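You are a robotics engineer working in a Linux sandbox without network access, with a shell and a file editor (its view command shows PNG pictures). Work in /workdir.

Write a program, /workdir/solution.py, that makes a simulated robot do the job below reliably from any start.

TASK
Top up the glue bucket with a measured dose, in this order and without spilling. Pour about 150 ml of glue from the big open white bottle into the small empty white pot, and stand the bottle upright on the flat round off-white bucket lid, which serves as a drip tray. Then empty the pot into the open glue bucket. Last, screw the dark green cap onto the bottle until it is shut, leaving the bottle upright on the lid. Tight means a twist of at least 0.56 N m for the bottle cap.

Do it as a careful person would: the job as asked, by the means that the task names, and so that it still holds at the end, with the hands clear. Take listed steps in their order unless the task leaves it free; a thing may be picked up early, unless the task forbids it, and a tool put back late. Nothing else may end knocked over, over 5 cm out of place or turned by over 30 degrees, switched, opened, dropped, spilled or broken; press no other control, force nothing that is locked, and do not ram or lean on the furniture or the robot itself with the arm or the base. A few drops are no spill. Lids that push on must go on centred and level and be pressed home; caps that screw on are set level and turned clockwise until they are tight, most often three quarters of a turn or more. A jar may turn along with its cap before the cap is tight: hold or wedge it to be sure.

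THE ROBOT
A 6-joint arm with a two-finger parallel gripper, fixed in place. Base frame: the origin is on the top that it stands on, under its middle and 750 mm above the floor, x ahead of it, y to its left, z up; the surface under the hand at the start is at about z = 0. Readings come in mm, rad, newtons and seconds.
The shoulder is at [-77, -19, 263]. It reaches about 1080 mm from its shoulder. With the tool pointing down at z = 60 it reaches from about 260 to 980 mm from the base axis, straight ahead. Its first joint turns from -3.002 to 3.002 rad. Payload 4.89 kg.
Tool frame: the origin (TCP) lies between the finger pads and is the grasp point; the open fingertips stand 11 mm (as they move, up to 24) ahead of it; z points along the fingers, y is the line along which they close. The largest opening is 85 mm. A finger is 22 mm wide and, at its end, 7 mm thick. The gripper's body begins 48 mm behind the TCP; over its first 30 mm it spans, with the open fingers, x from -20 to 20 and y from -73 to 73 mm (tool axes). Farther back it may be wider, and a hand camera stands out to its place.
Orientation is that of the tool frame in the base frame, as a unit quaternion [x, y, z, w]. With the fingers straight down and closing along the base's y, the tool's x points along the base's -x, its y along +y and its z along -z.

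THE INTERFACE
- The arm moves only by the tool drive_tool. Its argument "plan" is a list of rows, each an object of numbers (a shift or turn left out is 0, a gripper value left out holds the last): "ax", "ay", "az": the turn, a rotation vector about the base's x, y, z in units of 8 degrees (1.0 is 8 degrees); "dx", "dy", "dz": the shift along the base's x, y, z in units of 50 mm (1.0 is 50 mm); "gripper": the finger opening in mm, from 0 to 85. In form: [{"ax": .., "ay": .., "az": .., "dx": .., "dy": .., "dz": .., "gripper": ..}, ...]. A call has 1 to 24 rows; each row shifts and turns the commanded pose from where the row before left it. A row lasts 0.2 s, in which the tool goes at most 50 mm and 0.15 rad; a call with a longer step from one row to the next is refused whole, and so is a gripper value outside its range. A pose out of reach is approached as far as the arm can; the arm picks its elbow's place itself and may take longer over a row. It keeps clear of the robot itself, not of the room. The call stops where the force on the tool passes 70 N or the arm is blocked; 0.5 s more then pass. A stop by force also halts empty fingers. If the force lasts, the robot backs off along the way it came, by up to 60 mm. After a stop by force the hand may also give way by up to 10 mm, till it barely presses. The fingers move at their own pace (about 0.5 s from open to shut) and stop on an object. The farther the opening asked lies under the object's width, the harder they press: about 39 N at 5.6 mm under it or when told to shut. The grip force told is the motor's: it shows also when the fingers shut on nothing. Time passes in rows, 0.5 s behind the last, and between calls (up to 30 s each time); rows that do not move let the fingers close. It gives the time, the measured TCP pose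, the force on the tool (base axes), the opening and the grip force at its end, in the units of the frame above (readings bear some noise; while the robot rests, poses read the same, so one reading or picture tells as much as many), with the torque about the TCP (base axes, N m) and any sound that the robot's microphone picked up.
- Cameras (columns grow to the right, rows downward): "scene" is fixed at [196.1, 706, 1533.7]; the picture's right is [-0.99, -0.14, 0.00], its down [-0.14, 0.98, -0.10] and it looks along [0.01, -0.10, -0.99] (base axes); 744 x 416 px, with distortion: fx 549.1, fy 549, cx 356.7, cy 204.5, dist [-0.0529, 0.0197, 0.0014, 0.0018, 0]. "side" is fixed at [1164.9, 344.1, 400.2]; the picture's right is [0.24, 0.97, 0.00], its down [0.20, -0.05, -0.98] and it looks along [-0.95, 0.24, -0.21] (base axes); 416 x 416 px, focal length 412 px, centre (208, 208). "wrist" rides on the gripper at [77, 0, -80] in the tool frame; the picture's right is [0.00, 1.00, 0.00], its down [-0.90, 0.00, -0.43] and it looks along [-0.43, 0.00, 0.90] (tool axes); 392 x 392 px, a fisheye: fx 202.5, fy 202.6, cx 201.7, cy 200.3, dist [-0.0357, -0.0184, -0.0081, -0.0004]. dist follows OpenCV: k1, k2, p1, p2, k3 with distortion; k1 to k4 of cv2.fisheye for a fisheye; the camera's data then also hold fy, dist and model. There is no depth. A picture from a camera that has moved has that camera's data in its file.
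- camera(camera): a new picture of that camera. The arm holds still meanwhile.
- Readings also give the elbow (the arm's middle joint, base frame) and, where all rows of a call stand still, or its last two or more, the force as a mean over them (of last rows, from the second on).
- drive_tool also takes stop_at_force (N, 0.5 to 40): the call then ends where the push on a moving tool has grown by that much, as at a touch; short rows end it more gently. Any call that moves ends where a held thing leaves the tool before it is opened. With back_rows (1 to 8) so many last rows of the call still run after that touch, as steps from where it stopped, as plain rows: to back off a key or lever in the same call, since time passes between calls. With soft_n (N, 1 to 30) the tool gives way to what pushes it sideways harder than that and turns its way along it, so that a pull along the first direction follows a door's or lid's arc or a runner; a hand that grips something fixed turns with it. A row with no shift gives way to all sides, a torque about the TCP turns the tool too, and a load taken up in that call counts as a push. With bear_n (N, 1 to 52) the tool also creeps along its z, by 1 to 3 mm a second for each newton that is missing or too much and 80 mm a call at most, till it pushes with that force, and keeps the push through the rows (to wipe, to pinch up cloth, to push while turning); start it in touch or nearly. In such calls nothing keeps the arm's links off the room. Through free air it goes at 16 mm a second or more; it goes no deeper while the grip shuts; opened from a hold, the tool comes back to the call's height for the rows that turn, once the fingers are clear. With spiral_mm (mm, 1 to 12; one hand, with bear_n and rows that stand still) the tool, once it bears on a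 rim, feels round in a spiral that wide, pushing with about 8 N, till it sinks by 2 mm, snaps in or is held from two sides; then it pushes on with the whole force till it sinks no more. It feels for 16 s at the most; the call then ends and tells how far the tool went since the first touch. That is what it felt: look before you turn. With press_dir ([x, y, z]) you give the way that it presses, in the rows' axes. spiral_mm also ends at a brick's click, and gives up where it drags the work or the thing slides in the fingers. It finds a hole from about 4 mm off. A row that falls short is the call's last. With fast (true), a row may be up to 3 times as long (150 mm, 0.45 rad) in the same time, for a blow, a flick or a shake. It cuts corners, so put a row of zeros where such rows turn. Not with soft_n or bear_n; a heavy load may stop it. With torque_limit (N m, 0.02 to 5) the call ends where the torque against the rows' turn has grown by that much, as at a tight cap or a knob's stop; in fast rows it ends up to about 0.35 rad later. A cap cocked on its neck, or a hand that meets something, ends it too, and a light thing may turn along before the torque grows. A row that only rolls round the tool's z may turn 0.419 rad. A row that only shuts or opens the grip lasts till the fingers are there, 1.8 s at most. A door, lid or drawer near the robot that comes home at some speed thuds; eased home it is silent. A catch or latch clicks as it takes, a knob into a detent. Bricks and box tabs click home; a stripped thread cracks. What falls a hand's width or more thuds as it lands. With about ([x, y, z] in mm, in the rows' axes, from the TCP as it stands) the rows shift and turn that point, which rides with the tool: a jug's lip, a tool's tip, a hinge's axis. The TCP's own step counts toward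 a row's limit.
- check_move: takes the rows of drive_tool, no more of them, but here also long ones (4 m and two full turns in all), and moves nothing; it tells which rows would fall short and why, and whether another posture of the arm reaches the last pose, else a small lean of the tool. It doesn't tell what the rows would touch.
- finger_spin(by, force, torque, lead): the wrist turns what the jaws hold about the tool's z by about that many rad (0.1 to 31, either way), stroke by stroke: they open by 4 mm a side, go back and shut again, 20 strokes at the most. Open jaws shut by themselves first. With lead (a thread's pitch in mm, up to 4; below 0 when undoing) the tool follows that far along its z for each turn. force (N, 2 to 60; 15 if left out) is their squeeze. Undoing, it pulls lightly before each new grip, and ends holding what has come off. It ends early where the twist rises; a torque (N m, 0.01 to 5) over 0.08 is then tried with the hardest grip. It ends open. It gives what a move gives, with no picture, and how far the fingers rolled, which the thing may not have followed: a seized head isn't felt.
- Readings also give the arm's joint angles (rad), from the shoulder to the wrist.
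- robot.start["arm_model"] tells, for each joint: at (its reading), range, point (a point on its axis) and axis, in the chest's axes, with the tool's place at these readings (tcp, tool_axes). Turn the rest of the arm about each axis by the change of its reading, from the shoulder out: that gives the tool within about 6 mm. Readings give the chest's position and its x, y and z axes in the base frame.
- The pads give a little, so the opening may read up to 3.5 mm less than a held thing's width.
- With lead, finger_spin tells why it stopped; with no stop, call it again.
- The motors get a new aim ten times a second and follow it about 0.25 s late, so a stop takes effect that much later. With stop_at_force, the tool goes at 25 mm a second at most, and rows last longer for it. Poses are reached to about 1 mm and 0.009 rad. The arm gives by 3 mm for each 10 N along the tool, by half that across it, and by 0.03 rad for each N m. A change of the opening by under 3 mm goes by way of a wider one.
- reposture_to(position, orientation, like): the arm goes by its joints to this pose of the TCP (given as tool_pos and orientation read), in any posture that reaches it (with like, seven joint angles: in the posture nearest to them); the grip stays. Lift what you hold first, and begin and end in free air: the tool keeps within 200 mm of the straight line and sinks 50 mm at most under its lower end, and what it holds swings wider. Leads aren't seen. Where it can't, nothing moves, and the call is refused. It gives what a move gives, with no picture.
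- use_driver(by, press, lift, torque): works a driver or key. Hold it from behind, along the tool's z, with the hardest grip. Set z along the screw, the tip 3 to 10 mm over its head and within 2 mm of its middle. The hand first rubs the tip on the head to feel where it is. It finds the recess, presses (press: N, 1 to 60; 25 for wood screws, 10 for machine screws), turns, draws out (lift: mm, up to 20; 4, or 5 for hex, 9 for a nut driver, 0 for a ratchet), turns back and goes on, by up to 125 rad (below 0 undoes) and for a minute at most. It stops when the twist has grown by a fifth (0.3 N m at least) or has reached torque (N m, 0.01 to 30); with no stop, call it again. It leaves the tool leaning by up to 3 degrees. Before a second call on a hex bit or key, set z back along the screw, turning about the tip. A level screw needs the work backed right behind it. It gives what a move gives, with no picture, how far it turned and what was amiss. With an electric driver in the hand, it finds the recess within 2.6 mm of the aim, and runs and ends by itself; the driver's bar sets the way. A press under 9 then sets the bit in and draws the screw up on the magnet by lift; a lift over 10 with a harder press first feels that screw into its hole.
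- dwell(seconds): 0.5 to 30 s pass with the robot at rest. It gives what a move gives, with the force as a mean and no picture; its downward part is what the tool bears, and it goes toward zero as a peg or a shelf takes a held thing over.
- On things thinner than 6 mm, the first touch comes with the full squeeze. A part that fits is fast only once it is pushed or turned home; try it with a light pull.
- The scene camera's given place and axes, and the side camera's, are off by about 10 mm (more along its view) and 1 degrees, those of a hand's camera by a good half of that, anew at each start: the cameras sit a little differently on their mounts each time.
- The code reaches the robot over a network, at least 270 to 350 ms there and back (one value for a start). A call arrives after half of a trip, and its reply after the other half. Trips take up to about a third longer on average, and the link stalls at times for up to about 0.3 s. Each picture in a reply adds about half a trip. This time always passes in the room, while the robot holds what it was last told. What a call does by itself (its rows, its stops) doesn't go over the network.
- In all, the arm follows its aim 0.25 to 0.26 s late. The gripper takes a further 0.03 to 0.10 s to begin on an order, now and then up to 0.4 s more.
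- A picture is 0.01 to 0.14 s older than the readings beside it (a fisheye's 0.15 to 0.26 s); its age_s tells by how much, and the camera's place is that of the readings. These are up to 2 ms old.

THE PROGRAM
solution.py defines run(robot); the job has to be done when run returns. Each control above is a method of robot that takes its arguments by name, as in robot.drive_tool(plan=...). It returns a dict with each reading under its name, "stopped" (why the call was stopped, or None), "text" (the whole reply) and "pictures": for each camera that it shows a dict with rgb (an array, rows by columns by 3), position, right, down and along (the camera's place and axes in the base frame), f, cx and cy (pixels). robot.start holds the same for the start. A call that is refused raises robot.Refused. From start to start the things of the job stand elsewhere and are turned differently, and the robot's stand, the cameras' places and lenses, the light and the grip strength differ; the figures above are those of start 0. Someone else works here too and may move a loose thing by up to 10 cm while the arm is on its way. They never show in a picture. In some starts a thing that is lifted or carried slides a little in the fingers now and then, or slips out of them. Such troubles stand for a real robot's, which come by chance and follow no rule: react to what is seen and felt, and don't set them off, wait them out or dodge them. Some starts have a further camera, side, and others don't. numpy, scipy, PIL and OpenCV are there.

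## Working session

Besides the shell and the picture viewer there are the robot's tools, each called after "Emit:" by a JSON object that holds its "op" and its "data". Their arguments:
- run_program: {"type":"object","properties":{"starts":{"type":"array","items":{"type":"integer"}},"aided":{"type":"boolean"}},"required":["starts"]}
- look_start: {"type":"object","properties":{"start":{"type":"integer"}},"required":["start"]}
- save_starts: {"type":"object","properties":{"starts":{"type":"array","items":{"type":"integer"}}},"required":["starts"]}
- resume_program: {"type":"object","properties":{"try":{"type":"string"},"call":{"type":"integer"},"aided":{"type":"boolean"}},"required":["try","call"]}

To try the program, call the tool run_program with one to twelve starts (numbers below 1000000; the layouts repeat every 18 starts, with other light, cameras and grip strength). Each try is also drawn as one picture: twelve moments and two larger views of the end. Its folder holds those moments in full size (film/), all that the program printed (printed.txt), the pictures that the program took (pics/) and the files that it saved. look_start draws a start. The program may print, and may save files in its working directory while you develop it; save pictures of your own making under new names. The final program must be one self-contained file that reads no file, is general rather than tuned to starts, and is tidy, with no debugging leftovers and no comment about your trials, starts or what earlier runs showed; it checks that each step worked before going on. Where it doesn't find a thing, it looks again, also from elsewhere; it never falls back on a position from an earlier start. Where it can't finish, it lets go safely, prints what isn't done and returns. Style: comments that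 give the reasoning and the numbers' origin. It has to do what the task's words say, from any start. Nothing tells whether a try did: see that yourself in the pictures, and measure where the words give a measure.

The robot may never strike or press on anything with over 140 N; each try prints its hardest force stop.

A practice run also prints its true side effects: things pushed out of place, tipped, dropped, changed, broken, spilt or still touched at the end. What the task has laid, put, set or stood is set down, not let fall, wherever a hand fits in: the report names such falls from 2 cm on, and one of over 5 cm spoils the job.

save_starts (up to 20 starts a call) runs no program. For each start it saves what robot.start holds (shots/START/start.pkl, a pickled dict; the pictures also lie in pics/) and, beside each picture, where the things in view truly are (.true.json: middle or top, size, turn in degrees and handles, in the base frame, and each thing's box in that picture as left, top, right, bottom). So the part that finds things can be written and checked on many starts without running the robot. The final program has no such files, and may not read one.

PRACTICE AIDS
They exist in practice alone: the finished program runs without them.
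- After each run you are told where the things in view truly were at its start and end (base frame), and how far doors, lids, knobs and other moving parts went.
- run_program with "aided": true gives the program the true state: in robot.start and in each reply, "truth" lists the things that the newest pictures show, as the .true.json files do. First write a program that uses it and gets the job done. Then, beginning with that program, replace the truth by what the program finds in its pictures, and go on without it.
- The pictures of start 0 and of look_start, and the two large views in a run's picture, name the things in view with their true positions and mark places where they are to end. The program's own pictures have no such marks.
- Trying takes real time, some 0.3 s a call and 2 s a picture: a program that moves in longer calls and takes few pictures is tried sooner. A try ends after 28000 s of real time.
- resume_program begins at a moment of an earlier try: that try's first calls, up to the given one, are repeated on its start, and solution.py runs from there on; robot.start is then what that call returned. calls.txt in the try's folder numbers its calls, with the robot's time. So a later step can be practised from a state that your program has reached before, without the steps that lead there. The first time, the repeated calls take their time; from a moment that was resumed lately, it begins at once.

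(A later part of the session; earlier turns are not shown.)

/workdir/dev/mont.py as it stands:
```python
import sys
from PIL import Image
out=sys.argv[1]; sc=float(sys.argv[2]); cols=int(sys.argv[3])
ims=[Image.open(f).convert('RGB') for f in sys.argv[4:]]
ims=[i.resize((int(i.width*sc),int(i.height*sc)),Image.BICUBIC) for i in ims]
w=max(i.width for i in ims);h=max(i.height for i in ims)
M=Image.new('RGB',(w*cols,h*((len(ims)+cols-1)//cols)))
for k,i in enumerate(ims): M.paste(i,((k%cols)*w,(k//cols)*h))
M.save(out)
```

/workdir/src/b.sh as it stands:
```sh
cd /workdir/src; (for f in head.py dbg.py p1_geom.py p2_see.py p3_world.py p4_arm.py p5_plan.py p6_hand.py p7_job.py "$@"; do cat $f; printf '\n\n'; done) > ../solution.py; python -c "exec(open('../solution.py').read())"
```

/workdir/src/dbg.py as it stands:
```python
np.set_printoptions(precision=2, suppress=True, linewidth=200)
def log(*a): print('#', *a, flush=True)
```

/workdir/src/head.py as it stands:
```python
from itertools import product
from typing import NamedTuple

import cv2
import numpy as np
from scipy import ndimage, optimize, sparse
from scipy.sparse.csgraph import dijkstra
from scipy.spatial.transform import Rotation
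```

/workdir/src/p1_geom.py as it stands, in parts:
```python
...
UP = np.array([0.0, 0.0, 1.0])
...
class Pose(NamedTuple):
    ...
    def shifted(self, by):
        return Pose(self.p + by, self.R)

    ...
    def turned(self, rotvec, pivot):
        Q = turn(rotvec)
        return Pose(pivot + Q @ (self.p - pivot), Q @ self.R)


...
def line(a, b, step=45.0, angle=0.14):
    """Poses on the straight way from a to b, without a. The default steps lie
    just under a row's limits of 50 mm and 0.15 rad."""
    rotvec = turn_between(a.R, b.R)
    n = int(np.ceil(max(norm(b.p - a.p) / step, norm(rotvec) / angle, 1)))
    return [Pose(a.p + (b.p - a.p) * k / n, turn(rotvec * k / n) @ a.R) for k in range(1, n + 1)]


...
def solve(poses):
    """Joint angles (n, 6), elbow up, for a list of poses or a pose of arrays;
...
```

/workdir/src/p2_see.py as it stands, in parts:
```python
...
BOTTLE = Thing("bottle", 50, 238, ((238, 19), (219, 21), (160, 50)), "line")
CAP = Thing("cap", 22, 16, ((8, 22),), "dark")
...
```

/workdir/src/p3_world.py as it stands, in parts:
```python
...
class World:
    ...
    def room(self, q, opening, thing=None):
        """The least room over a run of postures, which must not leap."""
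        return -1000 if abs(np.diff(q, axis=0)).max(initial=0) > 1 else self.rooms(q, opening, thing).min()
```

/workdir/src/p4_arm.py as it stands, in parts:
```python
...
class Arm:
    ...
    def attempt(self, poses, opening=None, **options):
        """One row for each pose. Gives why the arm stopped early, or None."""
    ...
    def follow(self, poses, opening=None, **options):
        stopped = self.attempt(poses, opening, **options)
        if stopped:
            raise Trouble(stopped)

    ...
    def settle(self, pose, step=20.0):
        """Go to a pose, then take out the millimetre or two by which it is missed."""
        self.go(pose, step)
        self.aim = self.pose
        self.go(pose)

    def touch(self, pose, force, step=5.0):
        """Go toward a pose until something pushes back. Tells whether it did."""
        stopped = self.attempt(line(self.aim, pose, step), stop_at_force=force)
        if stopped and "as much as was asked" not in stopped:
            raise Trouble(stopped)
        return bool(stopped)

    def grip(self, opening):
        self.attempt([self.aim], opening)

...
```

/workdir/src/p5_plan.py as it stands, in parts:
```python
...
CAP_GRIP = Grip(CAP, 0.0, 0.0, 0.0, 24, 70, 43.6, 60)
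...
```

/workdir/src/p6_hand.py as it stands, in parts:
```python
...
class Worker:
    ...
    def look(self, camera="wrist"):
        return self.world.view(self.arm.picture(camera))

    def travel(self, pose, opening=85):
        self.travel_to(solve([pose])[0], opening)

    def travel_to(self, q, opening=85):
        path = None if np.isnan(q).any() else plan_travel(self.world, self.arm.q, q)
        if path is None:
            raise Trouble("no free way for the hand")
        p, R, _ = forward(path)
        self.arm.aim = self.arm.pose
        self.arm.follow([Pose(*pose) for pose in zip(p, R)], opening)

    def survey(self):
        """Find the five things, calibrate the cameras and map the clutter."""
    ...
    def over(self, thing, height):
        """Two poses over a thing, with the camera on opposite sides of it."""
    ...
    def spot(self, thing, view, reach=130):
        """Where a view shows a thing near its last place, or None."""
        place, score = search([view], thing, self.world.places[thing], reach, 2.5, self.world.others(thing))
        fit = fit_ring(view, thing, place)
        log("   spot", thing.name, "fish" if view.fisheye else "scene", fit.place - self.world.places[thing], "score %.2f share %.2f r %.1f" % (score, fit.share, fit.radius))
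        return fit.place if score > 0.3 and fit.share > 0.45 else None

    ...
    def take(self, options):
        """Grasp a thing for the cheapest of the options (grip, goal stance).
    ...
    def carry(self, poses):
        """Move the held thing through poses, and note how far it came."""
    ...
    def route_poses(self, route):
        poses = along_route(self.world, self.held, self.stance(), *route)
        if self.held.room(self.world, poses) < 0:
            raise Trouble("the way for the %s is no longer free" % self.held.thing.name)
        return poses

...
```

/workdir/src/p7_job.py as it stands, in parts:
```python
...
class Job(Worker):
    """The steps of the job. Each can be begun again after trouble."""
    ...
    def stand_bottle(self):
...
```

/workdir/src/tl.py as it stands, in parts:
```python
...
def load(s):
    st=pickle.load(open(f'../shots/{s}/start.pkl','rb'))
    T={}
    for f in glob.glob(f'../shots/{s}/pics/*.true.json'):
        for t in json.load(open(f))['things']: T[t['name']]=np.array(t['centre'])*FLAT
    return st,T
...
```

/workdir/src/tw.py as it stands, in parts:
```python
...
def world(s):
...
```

```bash
cd /workdir/src; cat > x4.py <<'EOF'
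def roll(pose, angle): return pose.turned(-angle * UP, pose.p)
def run(robot):
    job = Job(robot); arm, world = job.arm, job.world
    def tr(): return [(x['name'][-6:], x['centre'], x['yaw'], x['tilt']) for x in robot.camera(camera='wrist').get('truth', []) if 'bottle' in x['name']]
    job.survey(); job.stand_bottle()
    places = []
    for pose in job.over(BOTTLE, 75):
        job.travel(pose); places.append(job.spot(BOTTLE, job.look()))
    log(places, tr()); foot = world.places[BOTTLE] = np.mean(places, 0)
    mouth = foot + BOTTLE.height * UP
    toward = solve([CAP_GRIP.pose(mouth, 0.0)])[0, 0] - 0.44
    _, route = job.take([(CAP_GRIP, (mouth, toward))])
    first = arm.pose
    turns = [line(first, roll(first, a)) for a in (np.pi / 2, -np.pi / 2)]
    poses = max(turns, key=lambda poses: world.room(solve(poses), 70, CAP))
    arm.grip(60); arm.follow(poses); arm.settle(Pose(first.p, arm.aim.R)); arm.grip(0); log('cap', arm.width, arm.pose.p - first.p, arm.pose.p, tr())
    job.carry(job.route_poses(route))
    pose = CAP_GRIP.pose(mouth, toward)
    arm.settle(pose.shifted(5 * UP)); log('over', arm.pose.p - pose.p, tr(), arm.q)
    t = arm.touch(pose.shifted(-16 * UP), 3, 2); log('touch', t, arm.pose.p - pose.p, arm.force, tr())
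    for k in range(7):
        s = arm.attempt([roll(arm.aim, 0.26 * i) for i in (1, 2, 3)], bear_n=8)
        log(k, s, arm.pose.p - pose.p, arm.force, arm.torque, arm.q[5], tr())
EOF
sed -i 's/^        self.arm.aim = self.arm.pose$/        self.arm.aim = self.arm.pose/' p6_hand.py; bash b.sh x4.py
```

```text
(no output)
```

Emit:
{"op": "run_program", "data": {"starts": [0,1,5,7], "aided": true}}

```text
start 0: the program ran to its end; ended at 137 s after 81 calls; force stops 0; side effects: glue bottle/cap is still touched; picture: runs/035_start0/film.png
truly, at the start (base frame, mm): glue refill bottle middle [284.0, 853.0, 119.0], turned 54.0 degrees; glue pot middle [618.0, 678.0, 45.0], turned -1.0 degrees; bucket lid middle [288.0, 659.0, 5.0], turned -175.0 degrees; glue bucket middle [319.0, 323.0, 95.0], turned -172.0 degrees
truly, at the end (base frame, mm): glue refill bottle middle [287.0, 664.0, 128.0], turned -29.0 degrees; glue pot middle [618.0, 678.0, 45.0], turned -1.0 degrees; bucket lid middle [288.0, 660.0, 4.0], turned -175.0 degrees; glue bucket middle [319.0, 323.0, 95.0], turned -172.0 degrees; bottle cap middle [287.0, 664.0, 243.0], turned -72.0 degrees; foil scrap middle [296.0, 485.0, 3.0], turned -180.0 degrees; paper scrap middle [133.0, 531.0, 2.0], turned -180.0 degrees; empty sachet middle [184.0, 448.0, 4.0], its own corners [[220.0, 462.0, 0.0], [180.0, 487.0, 3.0], [156.0, 440.0, 1.0], [189.0, 409.0, 0.0]], 95% lying open; empty sachet middle [452.0, 482.0, 5.0], its own corners [[430.0, 501.0, 0.0], [422.0, 476.0, 1.0], [471.0, 458.0, 4.0], [481.0, 492.0, 0.0]], 76% lying open; bucket handle middle [372.0, 330.0, 94.0], turned to -135.0 degrees (shut -135.0, open 135.0); wrapper scrap middle [435.0, 414.0, 3.0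], turned 180.0 degrees; foam strip middle [544.0, 426.0, 14.0]
truly, parts that move: bucket handle turns from -135 (shut) to 135 (open) degrees: -135 at the start, -135 to -135 on the way, -135 at the end
r 18.4
# [array([285.3 , 661.64,   9.  ]), array([287.85, 662.47,   9.  ])] [('bottle', [286.0, 662.0, 128.0], 37.0, 0), ('le cap', [50.0, 830.0, 8.0], -180.0, 0)]
#    spot lid fish [ 5.26 -7.39  0.  ] score 0.34 share 0.28 r 102.8
#    spot lid scene [ 0.48 -1.74  0.  ] score 0.66 share 0.90 r 101.7
#    spot bucket fish [-232.5 -232.5    0. ] score 0.00 share 0.00 r 89.5
#    spot bucket scene [-0.41  0.17  0.  ] score 0.79 share 1.00 r 93.7
#    spot bottle fish [-110.   20.    0.] score 0.00 share 0.00 r 19.0
#    spot bottle scene [-0.41  3.09  0.  ] score 0.63 share 0.89 r 18.5
#    spot pot fish [-195. -195.    0.] score 0.00 share 0.00 r 54.0
#    spot pot scene [-0.1   0.56  0.  ] score 0.82 share 0.97 r 53.7
#    spot cap fish [ 1.46 -1.64  0.  ] score 0.71 share 0.59 r 23.7
#    spot cap fish [1.49 2.31 0.  ] score 0.65 share 0.59 r 22.0
# grasp cap 43.8 [-0.22 -0.13  0.09] [-0.1  -0.31  0.2 ]
# cap 42.9 [ 0.  -0.2 -0.3] [ 51.4 829.9  23.9] [('bottle', [286.0, 662.0, 128.0], 37.0, 0), ('le cap', [52.0, 830.0, 8.0], -180.0, 0)]
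# over [-0.67 -0.36  5.6 ] [('bottle', [286.0, 662.0, 128.0], 37.0, 0), ('le cap', [286.0, 662.0, 261.0], -120.0, 1)] [ 1.05  0.52  1.34  1.85  1.57 -2.7 ]
# touch True [  0.03   1.14 -10.  ] [-0.7 -0.9  0.5] [('bottle', [287.0, 663.0, 128.0], 37.0, 0), ('le cap', [287.0, 663.0, 246.0], -120.0, 0)]
# 0 None [  0.53   1.44 -10.7 ] [-0.9 -2.1  7.6] [0.12 0.08 0.  ] -1.922 [('bottle', [287.0, 663.0, 128.0], 37.0, 0), ('le cap', [287.0, 663.0, 245.0], -164.0, 0)]
# 1 None [  0.53   1.14 -11.4 ] [0.7 0.5 5.3] [ 0.16 -0.09  0.04] -1.14 [('bottle', [287.0, 663.0, 128.0], 36.0, 0), ('le cap', [287.0, 663.0, 244.0], 151.0, 0)]
# 2 None [  0.23   1.04 -11.9 ] [ 0.7 -0.8  8.2] [-0.11 -0.02  0.08] -0.361 [('bottle', [287.0, 663.0, 128.0], 36.0, 0), ('le cap', [287.0, 663.0, 244.0], 107.0, 0)]
# 3 None [  0.43   1.34 -12.3 ] [0.3 0.3 5.6] [-0.07 -0.02  0.05] 0.424 [('bottle', [287.0, 663.0, 128.0], 36.0, 0), ('le cap', [287.0, 663.0, 243.0], 62.0, 0)]
# 4 None [  0.63   1.24 -12.8 ] [-0.1 -0.9  6.1] [-0.06  0.07  0.06] 1.203 [('bottle', [287.0, 663.0, 128.0], 36.0, 0), ('le cap', [287.0, 663.0, 243.0], 17.0, 0)]
# 5 None [  0.43   0.94 -13.  ] [-0.9  0.4  8.1] [-0.1   0.05  0.12] 1.979 [('bottle', [287.0, 663.0, 128.0], 15.0, 0), ('le cap', [287.0, 663.0, 243.0], -27.0, 0)]
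# 6 None [  0.53   1.64 -13.2 ] [-0.7 -0.8  7. ] [0.15 0.15 0.14] 2.756 [('bottle', [287.0, 664.0, 128.0], -29.0, 0), ('le cap', [287.0, 664.0, 243.0], -72.0, 0)]

start 1: the program ran to its end; ended at 136 s after 80 calls; force stops 0; side effects: glue bottle/cap is still touched; picture: runs/035_start1/film.png
truly, at the start (base frame, mm): glue refill bottle middle [697.0, -521.0, 119.0], turned 40.0 degrees; glue pot middle [342.0, -411.0, 45.0], turned -152.0 degrees; bucket lid middle [495.0, -240.0, 5.0], turned -45.0 degrees; glue bucket middle [713.0, -38.0, 95.0], turned -37.0 degrees
truly, at the end (base frame, mm): glue refill bottle middle [492.0, -237.0, 128.0], turned 31.0 degrees; glue pot middle [342.0, -411.0, 45.0], turned -152.0 degrees; bucket lid middle [494.0, -240.0, 4.0], turned -45.0 degrees; glue bucket middle [713.0, -38.0, 95.0], turned -37.0 degrees; bottle cap middle [492.0, -237.0, 243.0], turned 94.0 degrees; foil scrap middle [615.0, -169.0, 3.0], turned -45.0 degrees; empty sachet middle [506.0, -57.0, 5.0], its own corners [[509.0, -85.0, 0.0], [532.0, -73.0, 1.0], [510.0, -26.0, 4.0], [479.0, -43.0, 0.0]], 76% lying open; paper scrap middle [654.0, -169.0, 2.0], turned -45.0 degrees; paper scrap middle [659.0, -310.0, 2.0], turned -45.0 degrees; paper scrap middle [682.0, -145.0, 2.0], turned -45.0 degrees; bucket handle middle [670.0, -6.0, 94.0], turned to -135.0 degrees (shut -135.0, open 135.0); paper scrap middle [698.0, -317.0, 2.0], turned -45.0 degrees; empty sachet middle [720.0, -222.0, 4.0], its own corners [[684.0, -206.0, 0.0], [695.0, -252.0, 3.0], [746.0, -236.0, 1.0], [744.0, -190.0, 0.0]], 95% lying open; wrapper scrap middle [566.0, -20.0, 3.0], turned -45.0 degrees; foam strip middle [480.0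, 48.0, 14.0]
truly, parts that move: bucket handle turns from -135 (shut) to 135 (open) degrees: -135 at the start, -135 to -135 on the way, -135 at the end
.2
# [array([ 493.46, -235.48,    9.  ]), array([ 494.46, -236.83,    9.  ])] [('bottle', [494.0, -236.0, 128.0], 33.0, 0), ('le cap', [545.0, -587.0, 8.0], -45.0, 0)]
#    spot lid fish [-5.   2.5  0. ] score 0.19 share 0.00 r 101.0
#    spot lid scene [-0.04  1.28  0.  ] score 0.71 share 0.86 r 101.5
#    spot bucket fish [-232.5 -232.5    0. ] score 0.00 share 0.00 r 89.5
#    spot bucket scene [-0.14 -0.32  0.  ] score 0.83 share 0.99 r 93.0
#    spot bottle fish [-190. -190.    0.] score 0.00 share 0.00 r 19.0
#    spot bottle scene [1.1  1.12 0.  ] score 0.53 share 1.00 r 18.2
#    spot pot fish [ 95. -80.   0.] score 0.23 share 0.00 r 54.0
#    spot pot scene [-0.22 -0.67  0.  ] score 0.46 share 0.68 r 53.9
#    spot cap fish [-4.03 -1.83  0.  ] score 0.66 share 0.78 r 23.4
#    spot cap fish [ 1.24 -3.72  0.  ] score 0.69 share 0.58 r 21.0
# grasp cap 42.9 [ 0.06 -0.05 -0.12] [ 0.46 -0.13 -0.2 ]
# cap 44.0 [-0.7  0.2 -0.7] [ 545.4 -589.1   23.1] [('bottle', [494.0, -236.0, 128.0], 33.0, 0), ('le cap', [546.0, -589.0, 10.0], -44.0, 3)]
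# over [-0.36  0.16  4.8 ] [('bottle', [494.0, -236.0, 128.0], 33.0, 0), ('le cap', [494.0, -235.0, 262.0], 46.0, 3)] [-0.78  0.05  1.97  2.02  1.57 -2.71]
# touch True [-1.66 -0.54 -1.6 ] [0.6 0.5 0.6] [('bottle', [493.0, -236.0, 128.0], 33.0, 0), ('le cap', [492.0, -236.0, 256.0], 46.0, 3)]
# 0 None [-0.46 -0.24 -1.5 ] [1.7 2.9 8.8] [-0.04 -0.2   0.03] -1.929 [('bottle', [493.0, -238.0, 128.0], 32.0, 1), ('le cap', [494.0, -235.0, 256.0], 1.0, 3)]
# 1 None [-1.56 -0.44 -8.3 ] [ 0.1 -0.2  0.1] [ 0.02  0.03 -0.04] -1.145 [('bottle', [493.0, -237.0, 128.0], 32.0, 0), ('le cap', [493.0, -237.0, 249.0], -43.0, 3)]
# 2 None [ -1.36  -0.74 -11.5 ] [1.  0.4 9.9] [-0.27  0.08  0.04] -0.363 [('bottle', [493.0, -237.0, 128.0], 32.0, 0), ('le cap', [493.0, -237.0, 245.0], -88.0, 0)]
# 3 None [ -1.36  -0.64 -11.9 ] [0.6 1.4 7.1] [-0.03  0.27  0.01] 0.417 [('bottle', [493.0, -237.0, 128.0], 32.0, 0), ('le cap', [493.0, -238.0, 245.0], -132.0, 0)]
# 4 None [ -0.86  -0.14 -12.6 ] [1.2 0.4 7.8] [0.05 0.1  0.01] 1.194 [('bottle', [493.0, -237.0, 128.0], 32.0, 0), ('le cap', [493.0, -237.0, 244.0], -177.0, 0)]
# 5 None [ -0.96  -0.54 -13.1 ] [0.7 0.1 6.3] [-0.15 -0.04  0.04] 1.972 [('bottle', [493.0, -237.0, 128.0], 31.0, 0), ('le cap', [492.0, -237.0, 244.0], 139.0, 0)]
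# 6 None [ -1.16  -1.14 -13.5 ] [-0.3 -0.6  7.4] [-0.3   0.11  0.04] 2.758 [('bottle', [492.0, -237.0, 128.0], 31.0, 0), ('le cap', [492.0, -237.0, 243.0], 94.0, 0)]

start 5: the program ran to its end; ended at 138 s after 81 calls; force stops 0; side effects: glue bottle/cap is still touched; picture: runs/035_start5/film.png
truly, at the start (base frame, mm): glue refill bottle middle [35.0, 656.0, 119.0], turned -174.0 degrees; glue pot middle [544.0, 859.0, 45.0], turned -49.0 degrees; bucket lid middle [215.0, 853.0, 5.0], turned -95.0 degrees; glue bucket middle [269.0, 323.0, 95.0], turned -172.0 degrees; honeycomb pad middle [399.0, 75.0, 314.0], turned -80.0 degrees; honeycomb pad middle [404.0, 77.0, 284.0], turned -80.0 degrees; honeycomb pad middle [405.0, 77.0, 254.0], turned -80.0 degrees; honeycomb pad middle [261.0, 93.0, 314.0], turned -83.0 degrees; honeycomb pad middle [403.0, 73.0, 224.0], turned -79.0 degrees; honeycomb pad middle [262.0, 96.0, 284.0], turned -84.0 degrees; honeycomb pad middle [408.0, 69.0, 194.0], turned -80.0 degrees; honeycomb pad middle [260.0, 93.0, 254.0], turned -82.0 degrees; honeycomb pad middle [405.0, 75.0, 164.0], turned -80.0 degrees; honeycomb pad middle [257.0, 94.0, 224.0], turned -83.0 degrees; honeycomb pad middle [457.0, -111.0, 344.0], turned -81.0 degrees; honeycomb pad middle [256.0, 96.0, 194.0], turned -83.0 degrees
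truly, at the end (base frame, mm): glue refill bottle middle [212.0, 841.0, 128.0], turned 156.0 degrees; glue pot middle [544.0, 859.0, 45.0], turned -49.0 degrees; bucket lid middle [216.0, 853.0, 4.0], turned -95.0 degrees; glue bucket middle [269.0, 323.0, 95.0], turned -172.0 degrees; bottle cap middle [212.0, 841.0, 243.0], turned -54.0 degrees; paper scrap middle [83.0, 531.0, 2.0], turned 180.0 degrees; foil scrap middle [246.0, 485.0, 3.0], turned 180.0 degrees
truly, parts that move: bucket handle turns from -135 (shut) to 135 (open) degrees: -135 at the start, -135 to -135 on the way, -135 at the end
ray([210.52, 840.97,   9.  ]), array([211.8 , 841.54,   9.  ])] [('bottle', [211.0, 841.0, 128.0], -172.0, 0), ('le cap', [0.0, 830.0, 8.0], 180.0, 0)]
#    spot lid fish [ 3.04 -3.1   0.  ] score 0.41 share 0.48 r 103.1
#    spot lid scene [ 0.27 -0.59  0.  ] score 0.65 share 0.83 r 101.6
#    spot bucket fish [-232.5 -232.5    0. ] score 0.00 share 0.00 r 89.5
#    spot bucket scene [0.13 0.32 0.  ] score 0.82 share 0.94 r 93.4
#    spot bottle fish [-97.5  30.    0. ] score 0.06 share 0.00 r 19.0
#    spot bottle scene [0.23 0.88 0.  ] score 0.72 share 1.00 r 18.8
#    spot pot fish [-195. -195.    0.] score 0.00 share 0.00 r 54.0
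#    spot pot scene [0.47 0.15 0.  ] score 0.80 share 1.00 r 53.4
#    spot cap fish [-1.03 -1.    0.  ] score 0.79 share 0.56 r 23.4
#    spot cap fish [-1.24 -2.14  0.  ] score 0.71 share 0.64 r 23.1
# grasp cap 43.1 [ 0.09  0.07 -0.02] [ 0.42 -0.21  0.  ]
# cap 44.1 [ 0.6  0.  -0.1] [  0.2 826.   23.9] [('bottle', [211.0, 841.0, 128.0], -172.0, 0), ('le cap', [-1.0, 826.0, 9.0], 179.0, 3)]
# over [-0.06  0.34  4.2 ] [('bottle', [211.0, 841.0, 128.0], -172.0, 0), ('le cap', [210.0, 841.0, 261.0], -101.0, 3)] [ 1.23  0.98  0.54  1.52  1.57 -2.7 ]
# touch True [ 0.04 -0.76 -2.  ] [-1.   0.5  0.4] [('bottle', [211.0, 841.0, 128.0], -172.0, 0), ('le cap', [210.0, 840.0, 255.0], -101.0, 3)]
# 0 None [ -0.36  -0.76 -10.7 ] [ 1.  -0.4  3.3] [-0.31  0.01  0.01] -1.923 [('bottle', [210.0, 841.0, 128.0], -172.0, 0), ('le cap', [210.0, 840.0, 245.0], -146.0, 0)]
# 1 None [ -0.96  -1.16 -11.  ] [-0.3  0.   6.7] [-0.25  0.26  0.05] -1.145 [('bottle', [210.0, 841.0, 128.0], -172.0, 0), ('le cap', [209.0, 841.0, 245.0], 169.0, 0)]
# 2 None [ -1.36  -0.56 -11.8 ] [ 0.5 -0.6  5.8] [-0.04  0.44  0.01] -0.363 [('bottle', [210.0, 841.0, 128.0], -173.0, 0), ('le cap', [210.0, 842.0, 244.0], 125.0, 0)]
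# 3 None [ -1.26  -0.06 -12.3 ] [-1.5  0.   5.5] [0.33 0.25 0.04] 0.415 [('bottle', [210.0, 842.0, 128.0], -173.0, 0), ('le cap', [210.0, 842.0, 244.0], 80.0, 0)]
# 4 None [ -0.86   0.54 -12.7 ] [-1.5 -0.4  8.1] [ 0.44 -0.05  0.03] 1.196 [('bottle', [211.0, 842.0, 128.0], -173.0, 0), ('le cap', [211.0, 842.0, 243.0], 35.0, 0)]
# 5 None [ -0.36   0.44 -13.2 ] [0.7 0.6 6. ] [ 0.51 -0.39  0.  ] 1.981 [('bottle', [211.0, 841.0, 128.0], -173.0, 0), ('le cap', [212.0, 841.0, 243.0], -10.0, 0)]
# 6 None [  0.74   0.24 -13.5 ] [0.8 0.9 8.4] [-0.02 -0.53  0.16] 2.758 [('bottle', [212.0, 841.0, 128.0], 157.0, 0), ('le cap', [212.0, 841.0, 243.0], -54.0, 0)]

start 7: the program crashed; ended at 157 s after 69 calls; force stops 0; side effects: none; picture: runs/035_start7/film.png
truly, at the start (base frame, mm): glue refill bottle middle [103.0, 824.0, 119.0], turned 173.0 degrees; glue pot middle [553.0, 797.0, 45.0], turned -97.0 degrees; bucket lid middle [291.0, 562.0, 5.0], turned 0.0 degrees; glue bucket middle [269.0, 273.0, 95.0], turned -172.0 degrees
truly, at the end (base frame, mm): glue refill bottle middle [103.0, 824.0, 119.0], turned 173.0 degrees; glue pot middle [553.0, 797.0, 45.0], turned -97.0 degrees; bucket lid middle [291.0, 562.0, 5.0], turned 0.0 degrees; glue bucket middle [269.0, 273.0, 95.0], turned -172.0 degrees
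Looking for the lid from elsewhere.
Looking for the lid from elsewhere.
Looking for the lid from elsewhere.
Looking for the lid from elsewhere.
Looking for the lid from elsewhere.
Looking for the lid from elsewhere.
Looking for the pot from elsewhere.
Traceback (most recent call last):
  File "solution.py", line 1165, in run
    job.survey(); job.stand_bottle()
    ~~~~~~~~~~^^
  File "solution.py", line 811, in survey
    raise Trouble("the things of the job are not all to be seen")
<run_path>.Trouble: the things of the job are not all to be seen
```

```bash
cd /workdir; python dev/mont.py /tmp/m.png 0.5 8 runs/035_start7/pics/*wrist.png; python - <<'EOF'
from PIL import Image
a=Image.open('/tmp/m.png'); b=Image.open('runs/035_start7/pics/000_scene.png')
o=Image.new('RGB',(a.width,a.height+b.height)); o.paste(a,(0,0)); o.paste(b,(0,a.height)); o.save('/tmp/m.png')
EOF
```

```text
(no output)
```

View /tmp/m.png

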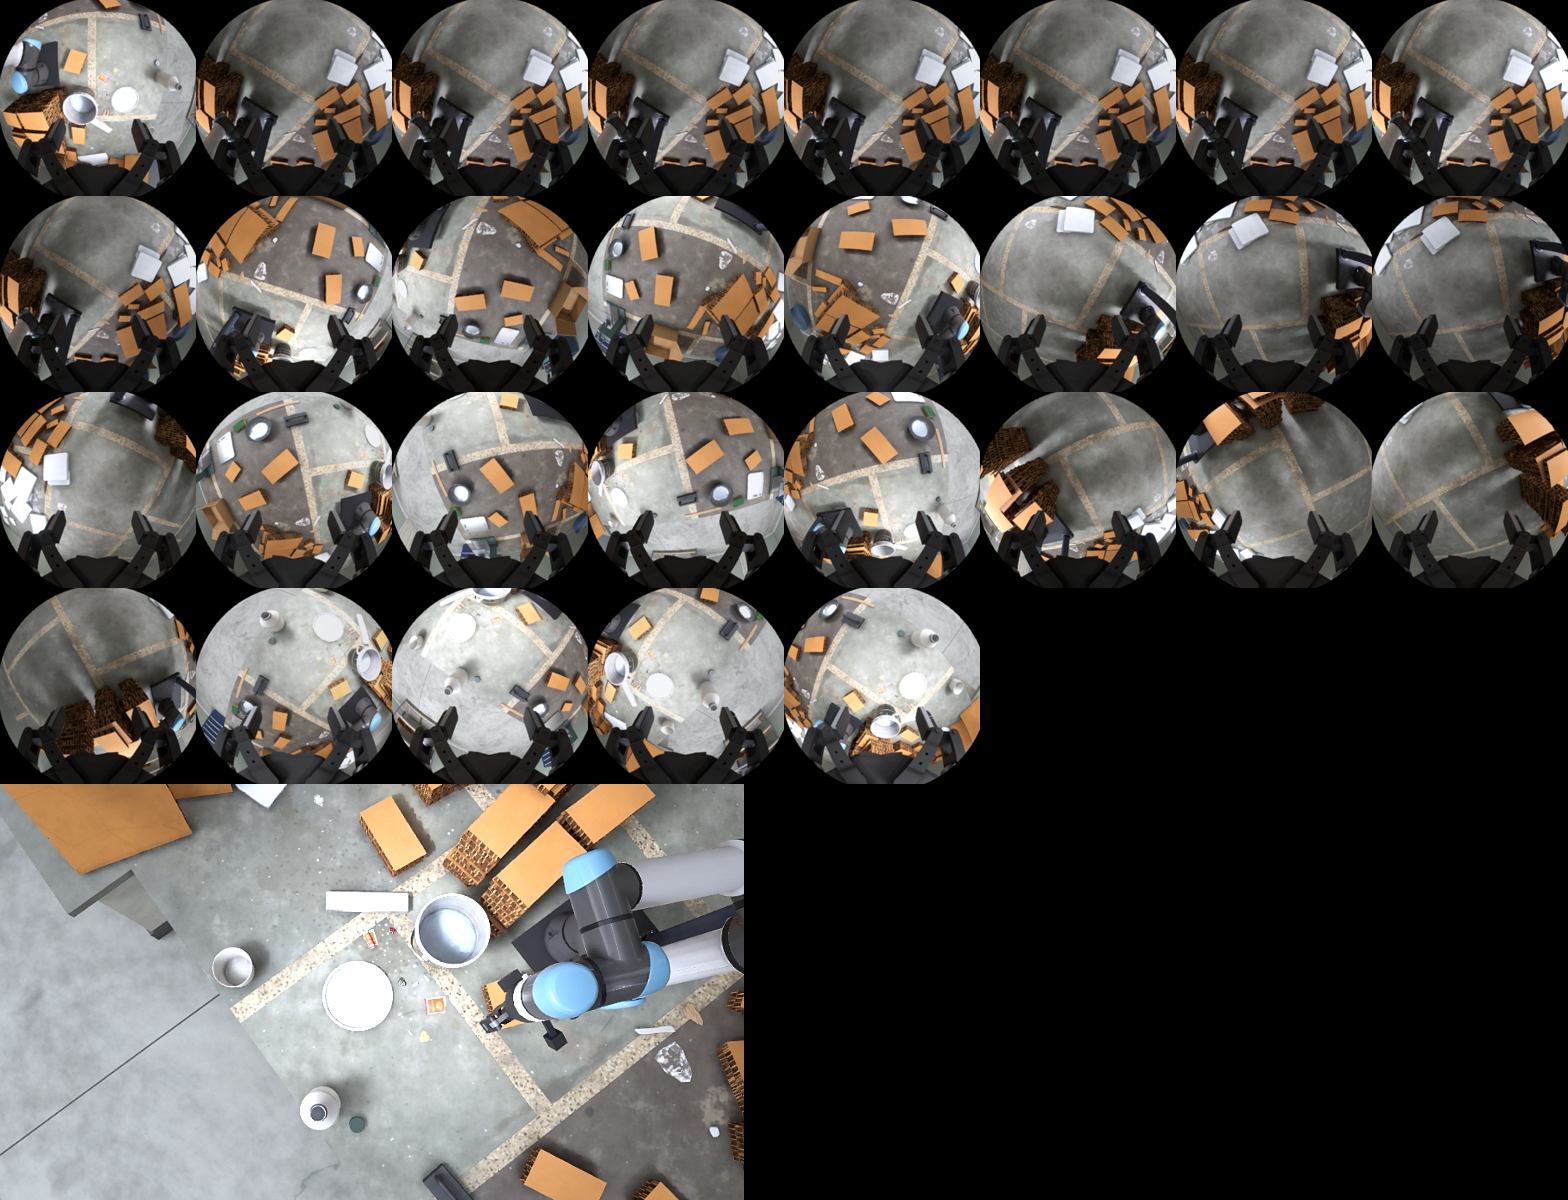

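```bash
cd /workdir; head -20 runs/035_start7/calls.txt | tr '\n' ';'; for f in $(ls runs/035_start7/pics/*wrist.json | head -12); do python -c "
import json;d=json.load(open('$f'));print('$f'[-14:],d['position'],d['right'])"; done; grep -n -i "short" -r runs/0[0-2]*/printed.txt | head -5 | cut -c1-300
```

```text
1 6.0 s drive_tool;2 11.2 s drive_tool;3 12.2 s drive_tool;4 12.6 s camera;5 13.9 s drive_tool;6 14.3 s camera;7 15.6 s drive_tool;8 16.0 s camera;9 17.4 s drive_tool;10 18.4 s drive_tool;11 18.8 s camera;12 20.4 s drive_tool;13 20.7 s camera;14 22.1 s drive_tool;15 22.5 s camera;16 23.9 s drive_tool;17 24.2 s camera;18 25.5 s drive_tool;19 26.7 s drive_tool;20 27.0 s camera;000_wrist.json [-7.9, 382.5, 639.3] [0.0012, 1.0, -0.0002]
006_wrist.json [3.8, -606.3, 637.8] [-0.8237, -0.567, 0.0032]
008_wrist.json [3.4, -606.7, 636.1] [-0.8235, -0.5672, 0.0032]
010_wrist.json [3.0, -607.5, 636.0] [-0.8234, -0.5674, 0.0031]
014_wrist.json [3.0, -607.5, 635.9] [-0.8234, -0.5674, 0.003]
016_wrist.json [3.0, -607.5, 635.9] [-0.8234, -0.5674, 0.003]
018_wrist.json [3.0, -607.5, 635.9] [-0.8234, -0.5674, 0.003]
021_wrist.json [3.0, -607.5, 636.0] [-0.8234, -0.5674, 0.003]
024_wrist.json [3.0, -607.5, 635.9] [-0.8234, -0.5674, 0.003]
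030_wrist.json [-596.7, 120.3, 618.6] [-0.318, 0.9482, -0.0]
033_wrist.json [-497.2, 71.7, 620.1] [-0.95, -0.3123, 0.0018]
036_wrist.json [-450.3, 168.1, 620.0] [0.3166, -0.9485, -0.0032]
runs/011_start2/printed.txt:1:a {'stopped': None, 'would fall short': "row 1 (row 1: the arm would meet the robot's body; short by 44.0 mm and 0.0 rad; no clear posture reaches the last pose from here; it does with the tool turned by [-0.209, 0.017, 0.175] rad about the base axes)", 'pictures': {}} 
runs/011_start2/printed.txt:2:a2 {'stopped': None, 'would fall short': "row 1 (row 1: the arm would meet the robot's body; short by 76.0 mm and 0.0 rad; no clear posture reaches the last pose from here; it does with the tool turned by [-0.122, 0.192, 0.122] rad about the base axes)", 'pictures': {}}
runs/011_start2/printed.txt:3:b {'stopped': None, 'would fall short': "row 1 (row 1: the arm would meet the robot's body; short by 76.0 mm and 1.501 rad; no clear posture reaches the last pose from here; it does with the tool turned by [0.035, -0.262, 0.0] rad about the base axes)", 'pictures': {}} 
runs/011_start2/printed.txt:4:c {'stopped': None, 'would fall short': "row 1 (row 1: the arm would meet the robot's body; short by 188.0 mm and 1.501 rad; another posture of the arm reaches the last pose)", 'pictures': {}} would fall short: row 1 (row 1: the arm would meet the robot's body; short by
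runs/011_start2/printed.txt:5:d {'stopped': None, 'would fall short': "row 1 (row 1: the arm would meet the robot's body; short by 125.0 mm and 1.501 rad; no clear posture reaches the last pose from here; it does with the tool turned by [0.035, -0.262, 0.0] rad about the base axes)", 'pictures': {}}
```

```bash
cd /workdir/src; ls -la; cat b.sh; cat head.py dbg.py p1_geom.py
```

```text
total 156
drwxr-xr-x 2 agent agent  4096 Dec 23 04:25 .
drwxr-xr-x 8 agent agent  4096 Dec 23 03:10 ..
-rw-r--r-- 1 agent agent   221 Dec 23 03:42 b.sh
-rw-r--r-- 1 agent agent   103 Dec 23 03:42 dbg.py
-rw-r--r-- 1 agent agent   223 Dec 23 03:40 head.py
-rw-r--r-- 1 agent agent  1148 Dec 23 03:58 lvl.py
-rw-r--r-- 1 agent agent  1112 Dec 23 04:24 lvl2.py
-rw-r--r-- 1 agent agent  4478 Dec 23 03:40 p1_geom.py
-rw-r--r-- 1 agent agent  7498 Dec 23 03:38 p2_see.py
-rw-r--r-- 1 agent agent  9044 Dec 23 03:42 p3_world.py
-rw-r--r-- 1 agent agent  3348 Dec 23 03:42 p4_arm.py
-rw-r--r-- 1 agent agent 10665 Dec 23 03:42 p5_plan.py
-rw-r--r-- 1 agent agent 11003 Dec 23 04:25 p6_hand.py
-rw-r--r-- 1 agent agent  6524 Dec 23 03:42 p7_job.py
-rw-r--r-- 1 agent agent  1481 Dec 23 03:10 t1.py
-rw-r--r-- 1 agent agent   890 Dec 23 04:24 t10.py
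-rw-r--r-- 1 agent agent   818 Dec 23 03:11 t2.py
-rw-r--r-- 1 agent agent  1783 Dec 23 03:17 t3.py
-rw-r--r-- 1 agent agent  2098 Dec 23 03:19 t4.py
-rw-r--r-- 1 agent agent   711 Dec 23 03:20 t5.py
-rw-r--r-- 1 agent agent   962 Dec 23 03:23 t6.py
-rw-r--r-- 1 agent agent   781 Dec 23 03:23 t7.py
-rw-r--r-- 1 agent agent  1329 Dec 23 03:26 t8.py
-rw-r--r-- 1 agent agent  1149 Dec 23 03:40 t9.py
-rw-r--r-- 1 agent agent   578 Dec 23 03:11 tl.py
-rw-r--r-- 1 agent agent   623 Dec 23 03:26 tw.py
-rw-r--r-- 1 agent agent   731 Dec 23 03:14 x1.py
-rw-r--r-- 1 agent agent   258 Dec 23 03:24 x2.py
-rw-r--r-- 1 agent agent   535 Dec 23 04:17 x3.py
-rw-r--r-- 1 agent agent  1442 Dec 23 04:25 x4.py
cd /workdir/src; (for f in head.py dbg.py p1_geom.py p2_see.py p3_world.py p4_arm.py p5_plan.py p6_hand.py p7_job.py "$@"; do cat $f; printf '\n\n'; done) > ../solution.py; python -c "exec(open('../solution.py').read())"
from itertools import product
from typing import NamedTuple

import cv2
import numpy as np
from scipy import ndimage, optimize, sparse
from scipy.sparse.csgraph import dijkstra
from scipy.spatial.transform import Rotation

np.set_printoptions(precision=2, suppress=True, linewidth=200)
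def log(*a): print('#', *a, flush=True)
# ---------------------------------------------------------------- geometry

UP = np.array([0.0, 0.0, 1.0])
FLAT = np.array([1.0, 1.0, 0.0])
rad = np.radians
norm = np.linalg.norm


def heading(angle):
    """Level unit vector(s) at an angle from the base's x."""
    return np.stack([np.cos(angle), np.sin(angle), np.zeros_like(angle, float)], -1)


def level_gap(a, b):
    """Distance between points, seen from above."""
    return norm((a - b) * FLAT, axis=-1)


def bearing(v):
    return np.arctan2(v[..., 1], v[..., 0])


def wrap(angle):
    return (angle + np.pi) % (2 * np.pi) - np.pi


def turn(rotvec):
    return Rotation.from_rotvec(rotvec).as_matrix()


def turn_between(a, b):
    """Rotation vector, in base axes, that takes orientation a to b."""
    return Rotation.from_matrix(b @ np.swapaxes(a, -1, -2)).as_rotvec()


def axes(z, x):
    return np.stack([x, np.cross(z, x), z], -1)


class Pose(NamedTuple):
    p: np.ndarray
    R: np.ndarray

    def shifted(self, by):
        return Pose(self.p + by, self.R)

    def backed(self, by):
        """Drawn back along the fingers."""
        return self.shifted(-by * self.R[:, 2])

    def turned(self, rotvec, pivot):
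        Q = turn(rotvec)
        return Pose(pivot + Q @ (self.p - pivot), Q @ self.R)


def leaning(toward, lean=0.0):
    """Fingers down, pointing by `lean` toward a heading. The camera is on the
    side that they point to, so it is the upper side."""
    ahead = heading(toward)
    return axes(np.sin(lean) * ahead - np.cos(lean) * UP, np.cos(lean) * ahead + np.sin(lean) * UP)


def line(a, b, step=45.0, angle=0.14):
    """Poses on the straight way from a to b, without a. The default steps lie
    just under a row's limits of 50 mm and 0.15 rad."""
    rotvec = turn_between(a.R, b.R)
    n = int(np.ceil(max(norm(b.p - a.p) / step, norm(rotvec) / angle, 1)))
    return [Pose(a.p + (b.p - a.p) * k / n, turn(rotvec * k / n) @ a.R) for k in range(1, n + 1)]


# -------------------------------------------------------------- kinematics
# Lengths and ranges are those of robot.start["arm_model"]. The joints are the
# six that move: base, shoulder, elbow and three of the wrist.

SHOULDER = np.array([60.0, 0.0, 263.0])
UPPER_ARM, FOREARM, SIDE_STEP, WRIST_STEP, HAND = 425.0, 392.2, 133.3, 99.7, 242.0
JOINT_LOW = np.array([-2.96, -1.65, 0.04, -1.15, -2.96, -3.05])
JOINT_HIGH = np.array([2.96, 1.95, 2.86, 4.76, 2.96, 3.05])
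MOVING = [0, 1, 3, 4, 5, 6]


def dot(a, b):
    return (a * b).sum(-1)


def solve(poses):
    """Joint angles (n, 6), elbow up, for a list of poses or a pose of arrays;
    NaN where out of reach."""
    p, R = poses if isinstance(poses, Pose) else map(np.array, zip(*poses))
    z = R[:, :, 2]
    wrist = p - HAND * z - SHOULDER
    with np.errstate(invalid="ignore"):
        q1 = wrap(bearing(wrist) - np.arcsin(SIDE_STEP / norm(wrist[:, :2], axis=1)))
        out, side = heading(q1), heading(q1 + np.pi / 2)
        q5 = np.arccos(dot(z, side))
        pitch = np.arctan2(-z[:, 2], dot(z, out))
        link = np.sin(pitch)[:, None] * out + np.cos(pitch)[:, None] * UP
        end = wrist - WRIST_STEP * link
        r, h = dot(end, out), end[:, 2]
        q3 = np.arccos((r * r + h * h - UPPER_ARM ** 2 - FOREARM ** 2) / (2 * UPPER_ARM * FOREARM))
    q2 = np.arctan2(r, h) - np.arctan2(FOREARM * np.sin(q3), UPPER_ARM + FOREARM * np.cos(q3))
    q4 = wrap(q2 + q3 + np.pi / 2 - pitch - 1.8) + 1.8  # 1.8 is the middle of its range
    q6 = np.arctan2(dot(R[:, :, 1], link), -dot(R[:, :, 0], link))
    return np.column_stack([q1, q2, q3, q4, q5, q6])


def forward(q):
    """TCP (n, 3), tool axes (n, 3, 3) and balls (n, m, 3) along the arm's links."""
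    q1, q2, q3, q4, q5, q6 = (q[:, i, None] for i in range(6))
    out, side = heading(q[:, 0]), heading(q[:, 0] + np.pi / 2)

    def ray(angle):
        return np.sin(angle) * out + np.cos(angle) * UP

    pitch = q2 + q3 + np.pi / 2 - q4
    elbow = SHOULDER + UPPER_ARM * ray(q2)
    end = elbow + FOREARM * ray(q2 + q3)
    wrist = end + SIDE_STEP * side + WRIST_STEP * ray(pitch)
    z = np.cos(q5) * side + np.sin(q5) * ray(pitch + np.pi / 2)
    x = -np.cos(q6) * ray(pitch) - np.sin(q6) * np.cross(z, ray(pitch))
    balls = [SHOULDER + (elbow - SHOULDER) * k + 137 * side for k in (0.5, 0.75, 1)]
    balls += [elbow + (end - elbow) * k for k in (0, 0.25, 0.5, 0.75, 1)]
    balls += [end + SIDE_STEP * side, wrist]
    return wrist + HAND * z, axes(z, x), np.stack(balls, 1)
```

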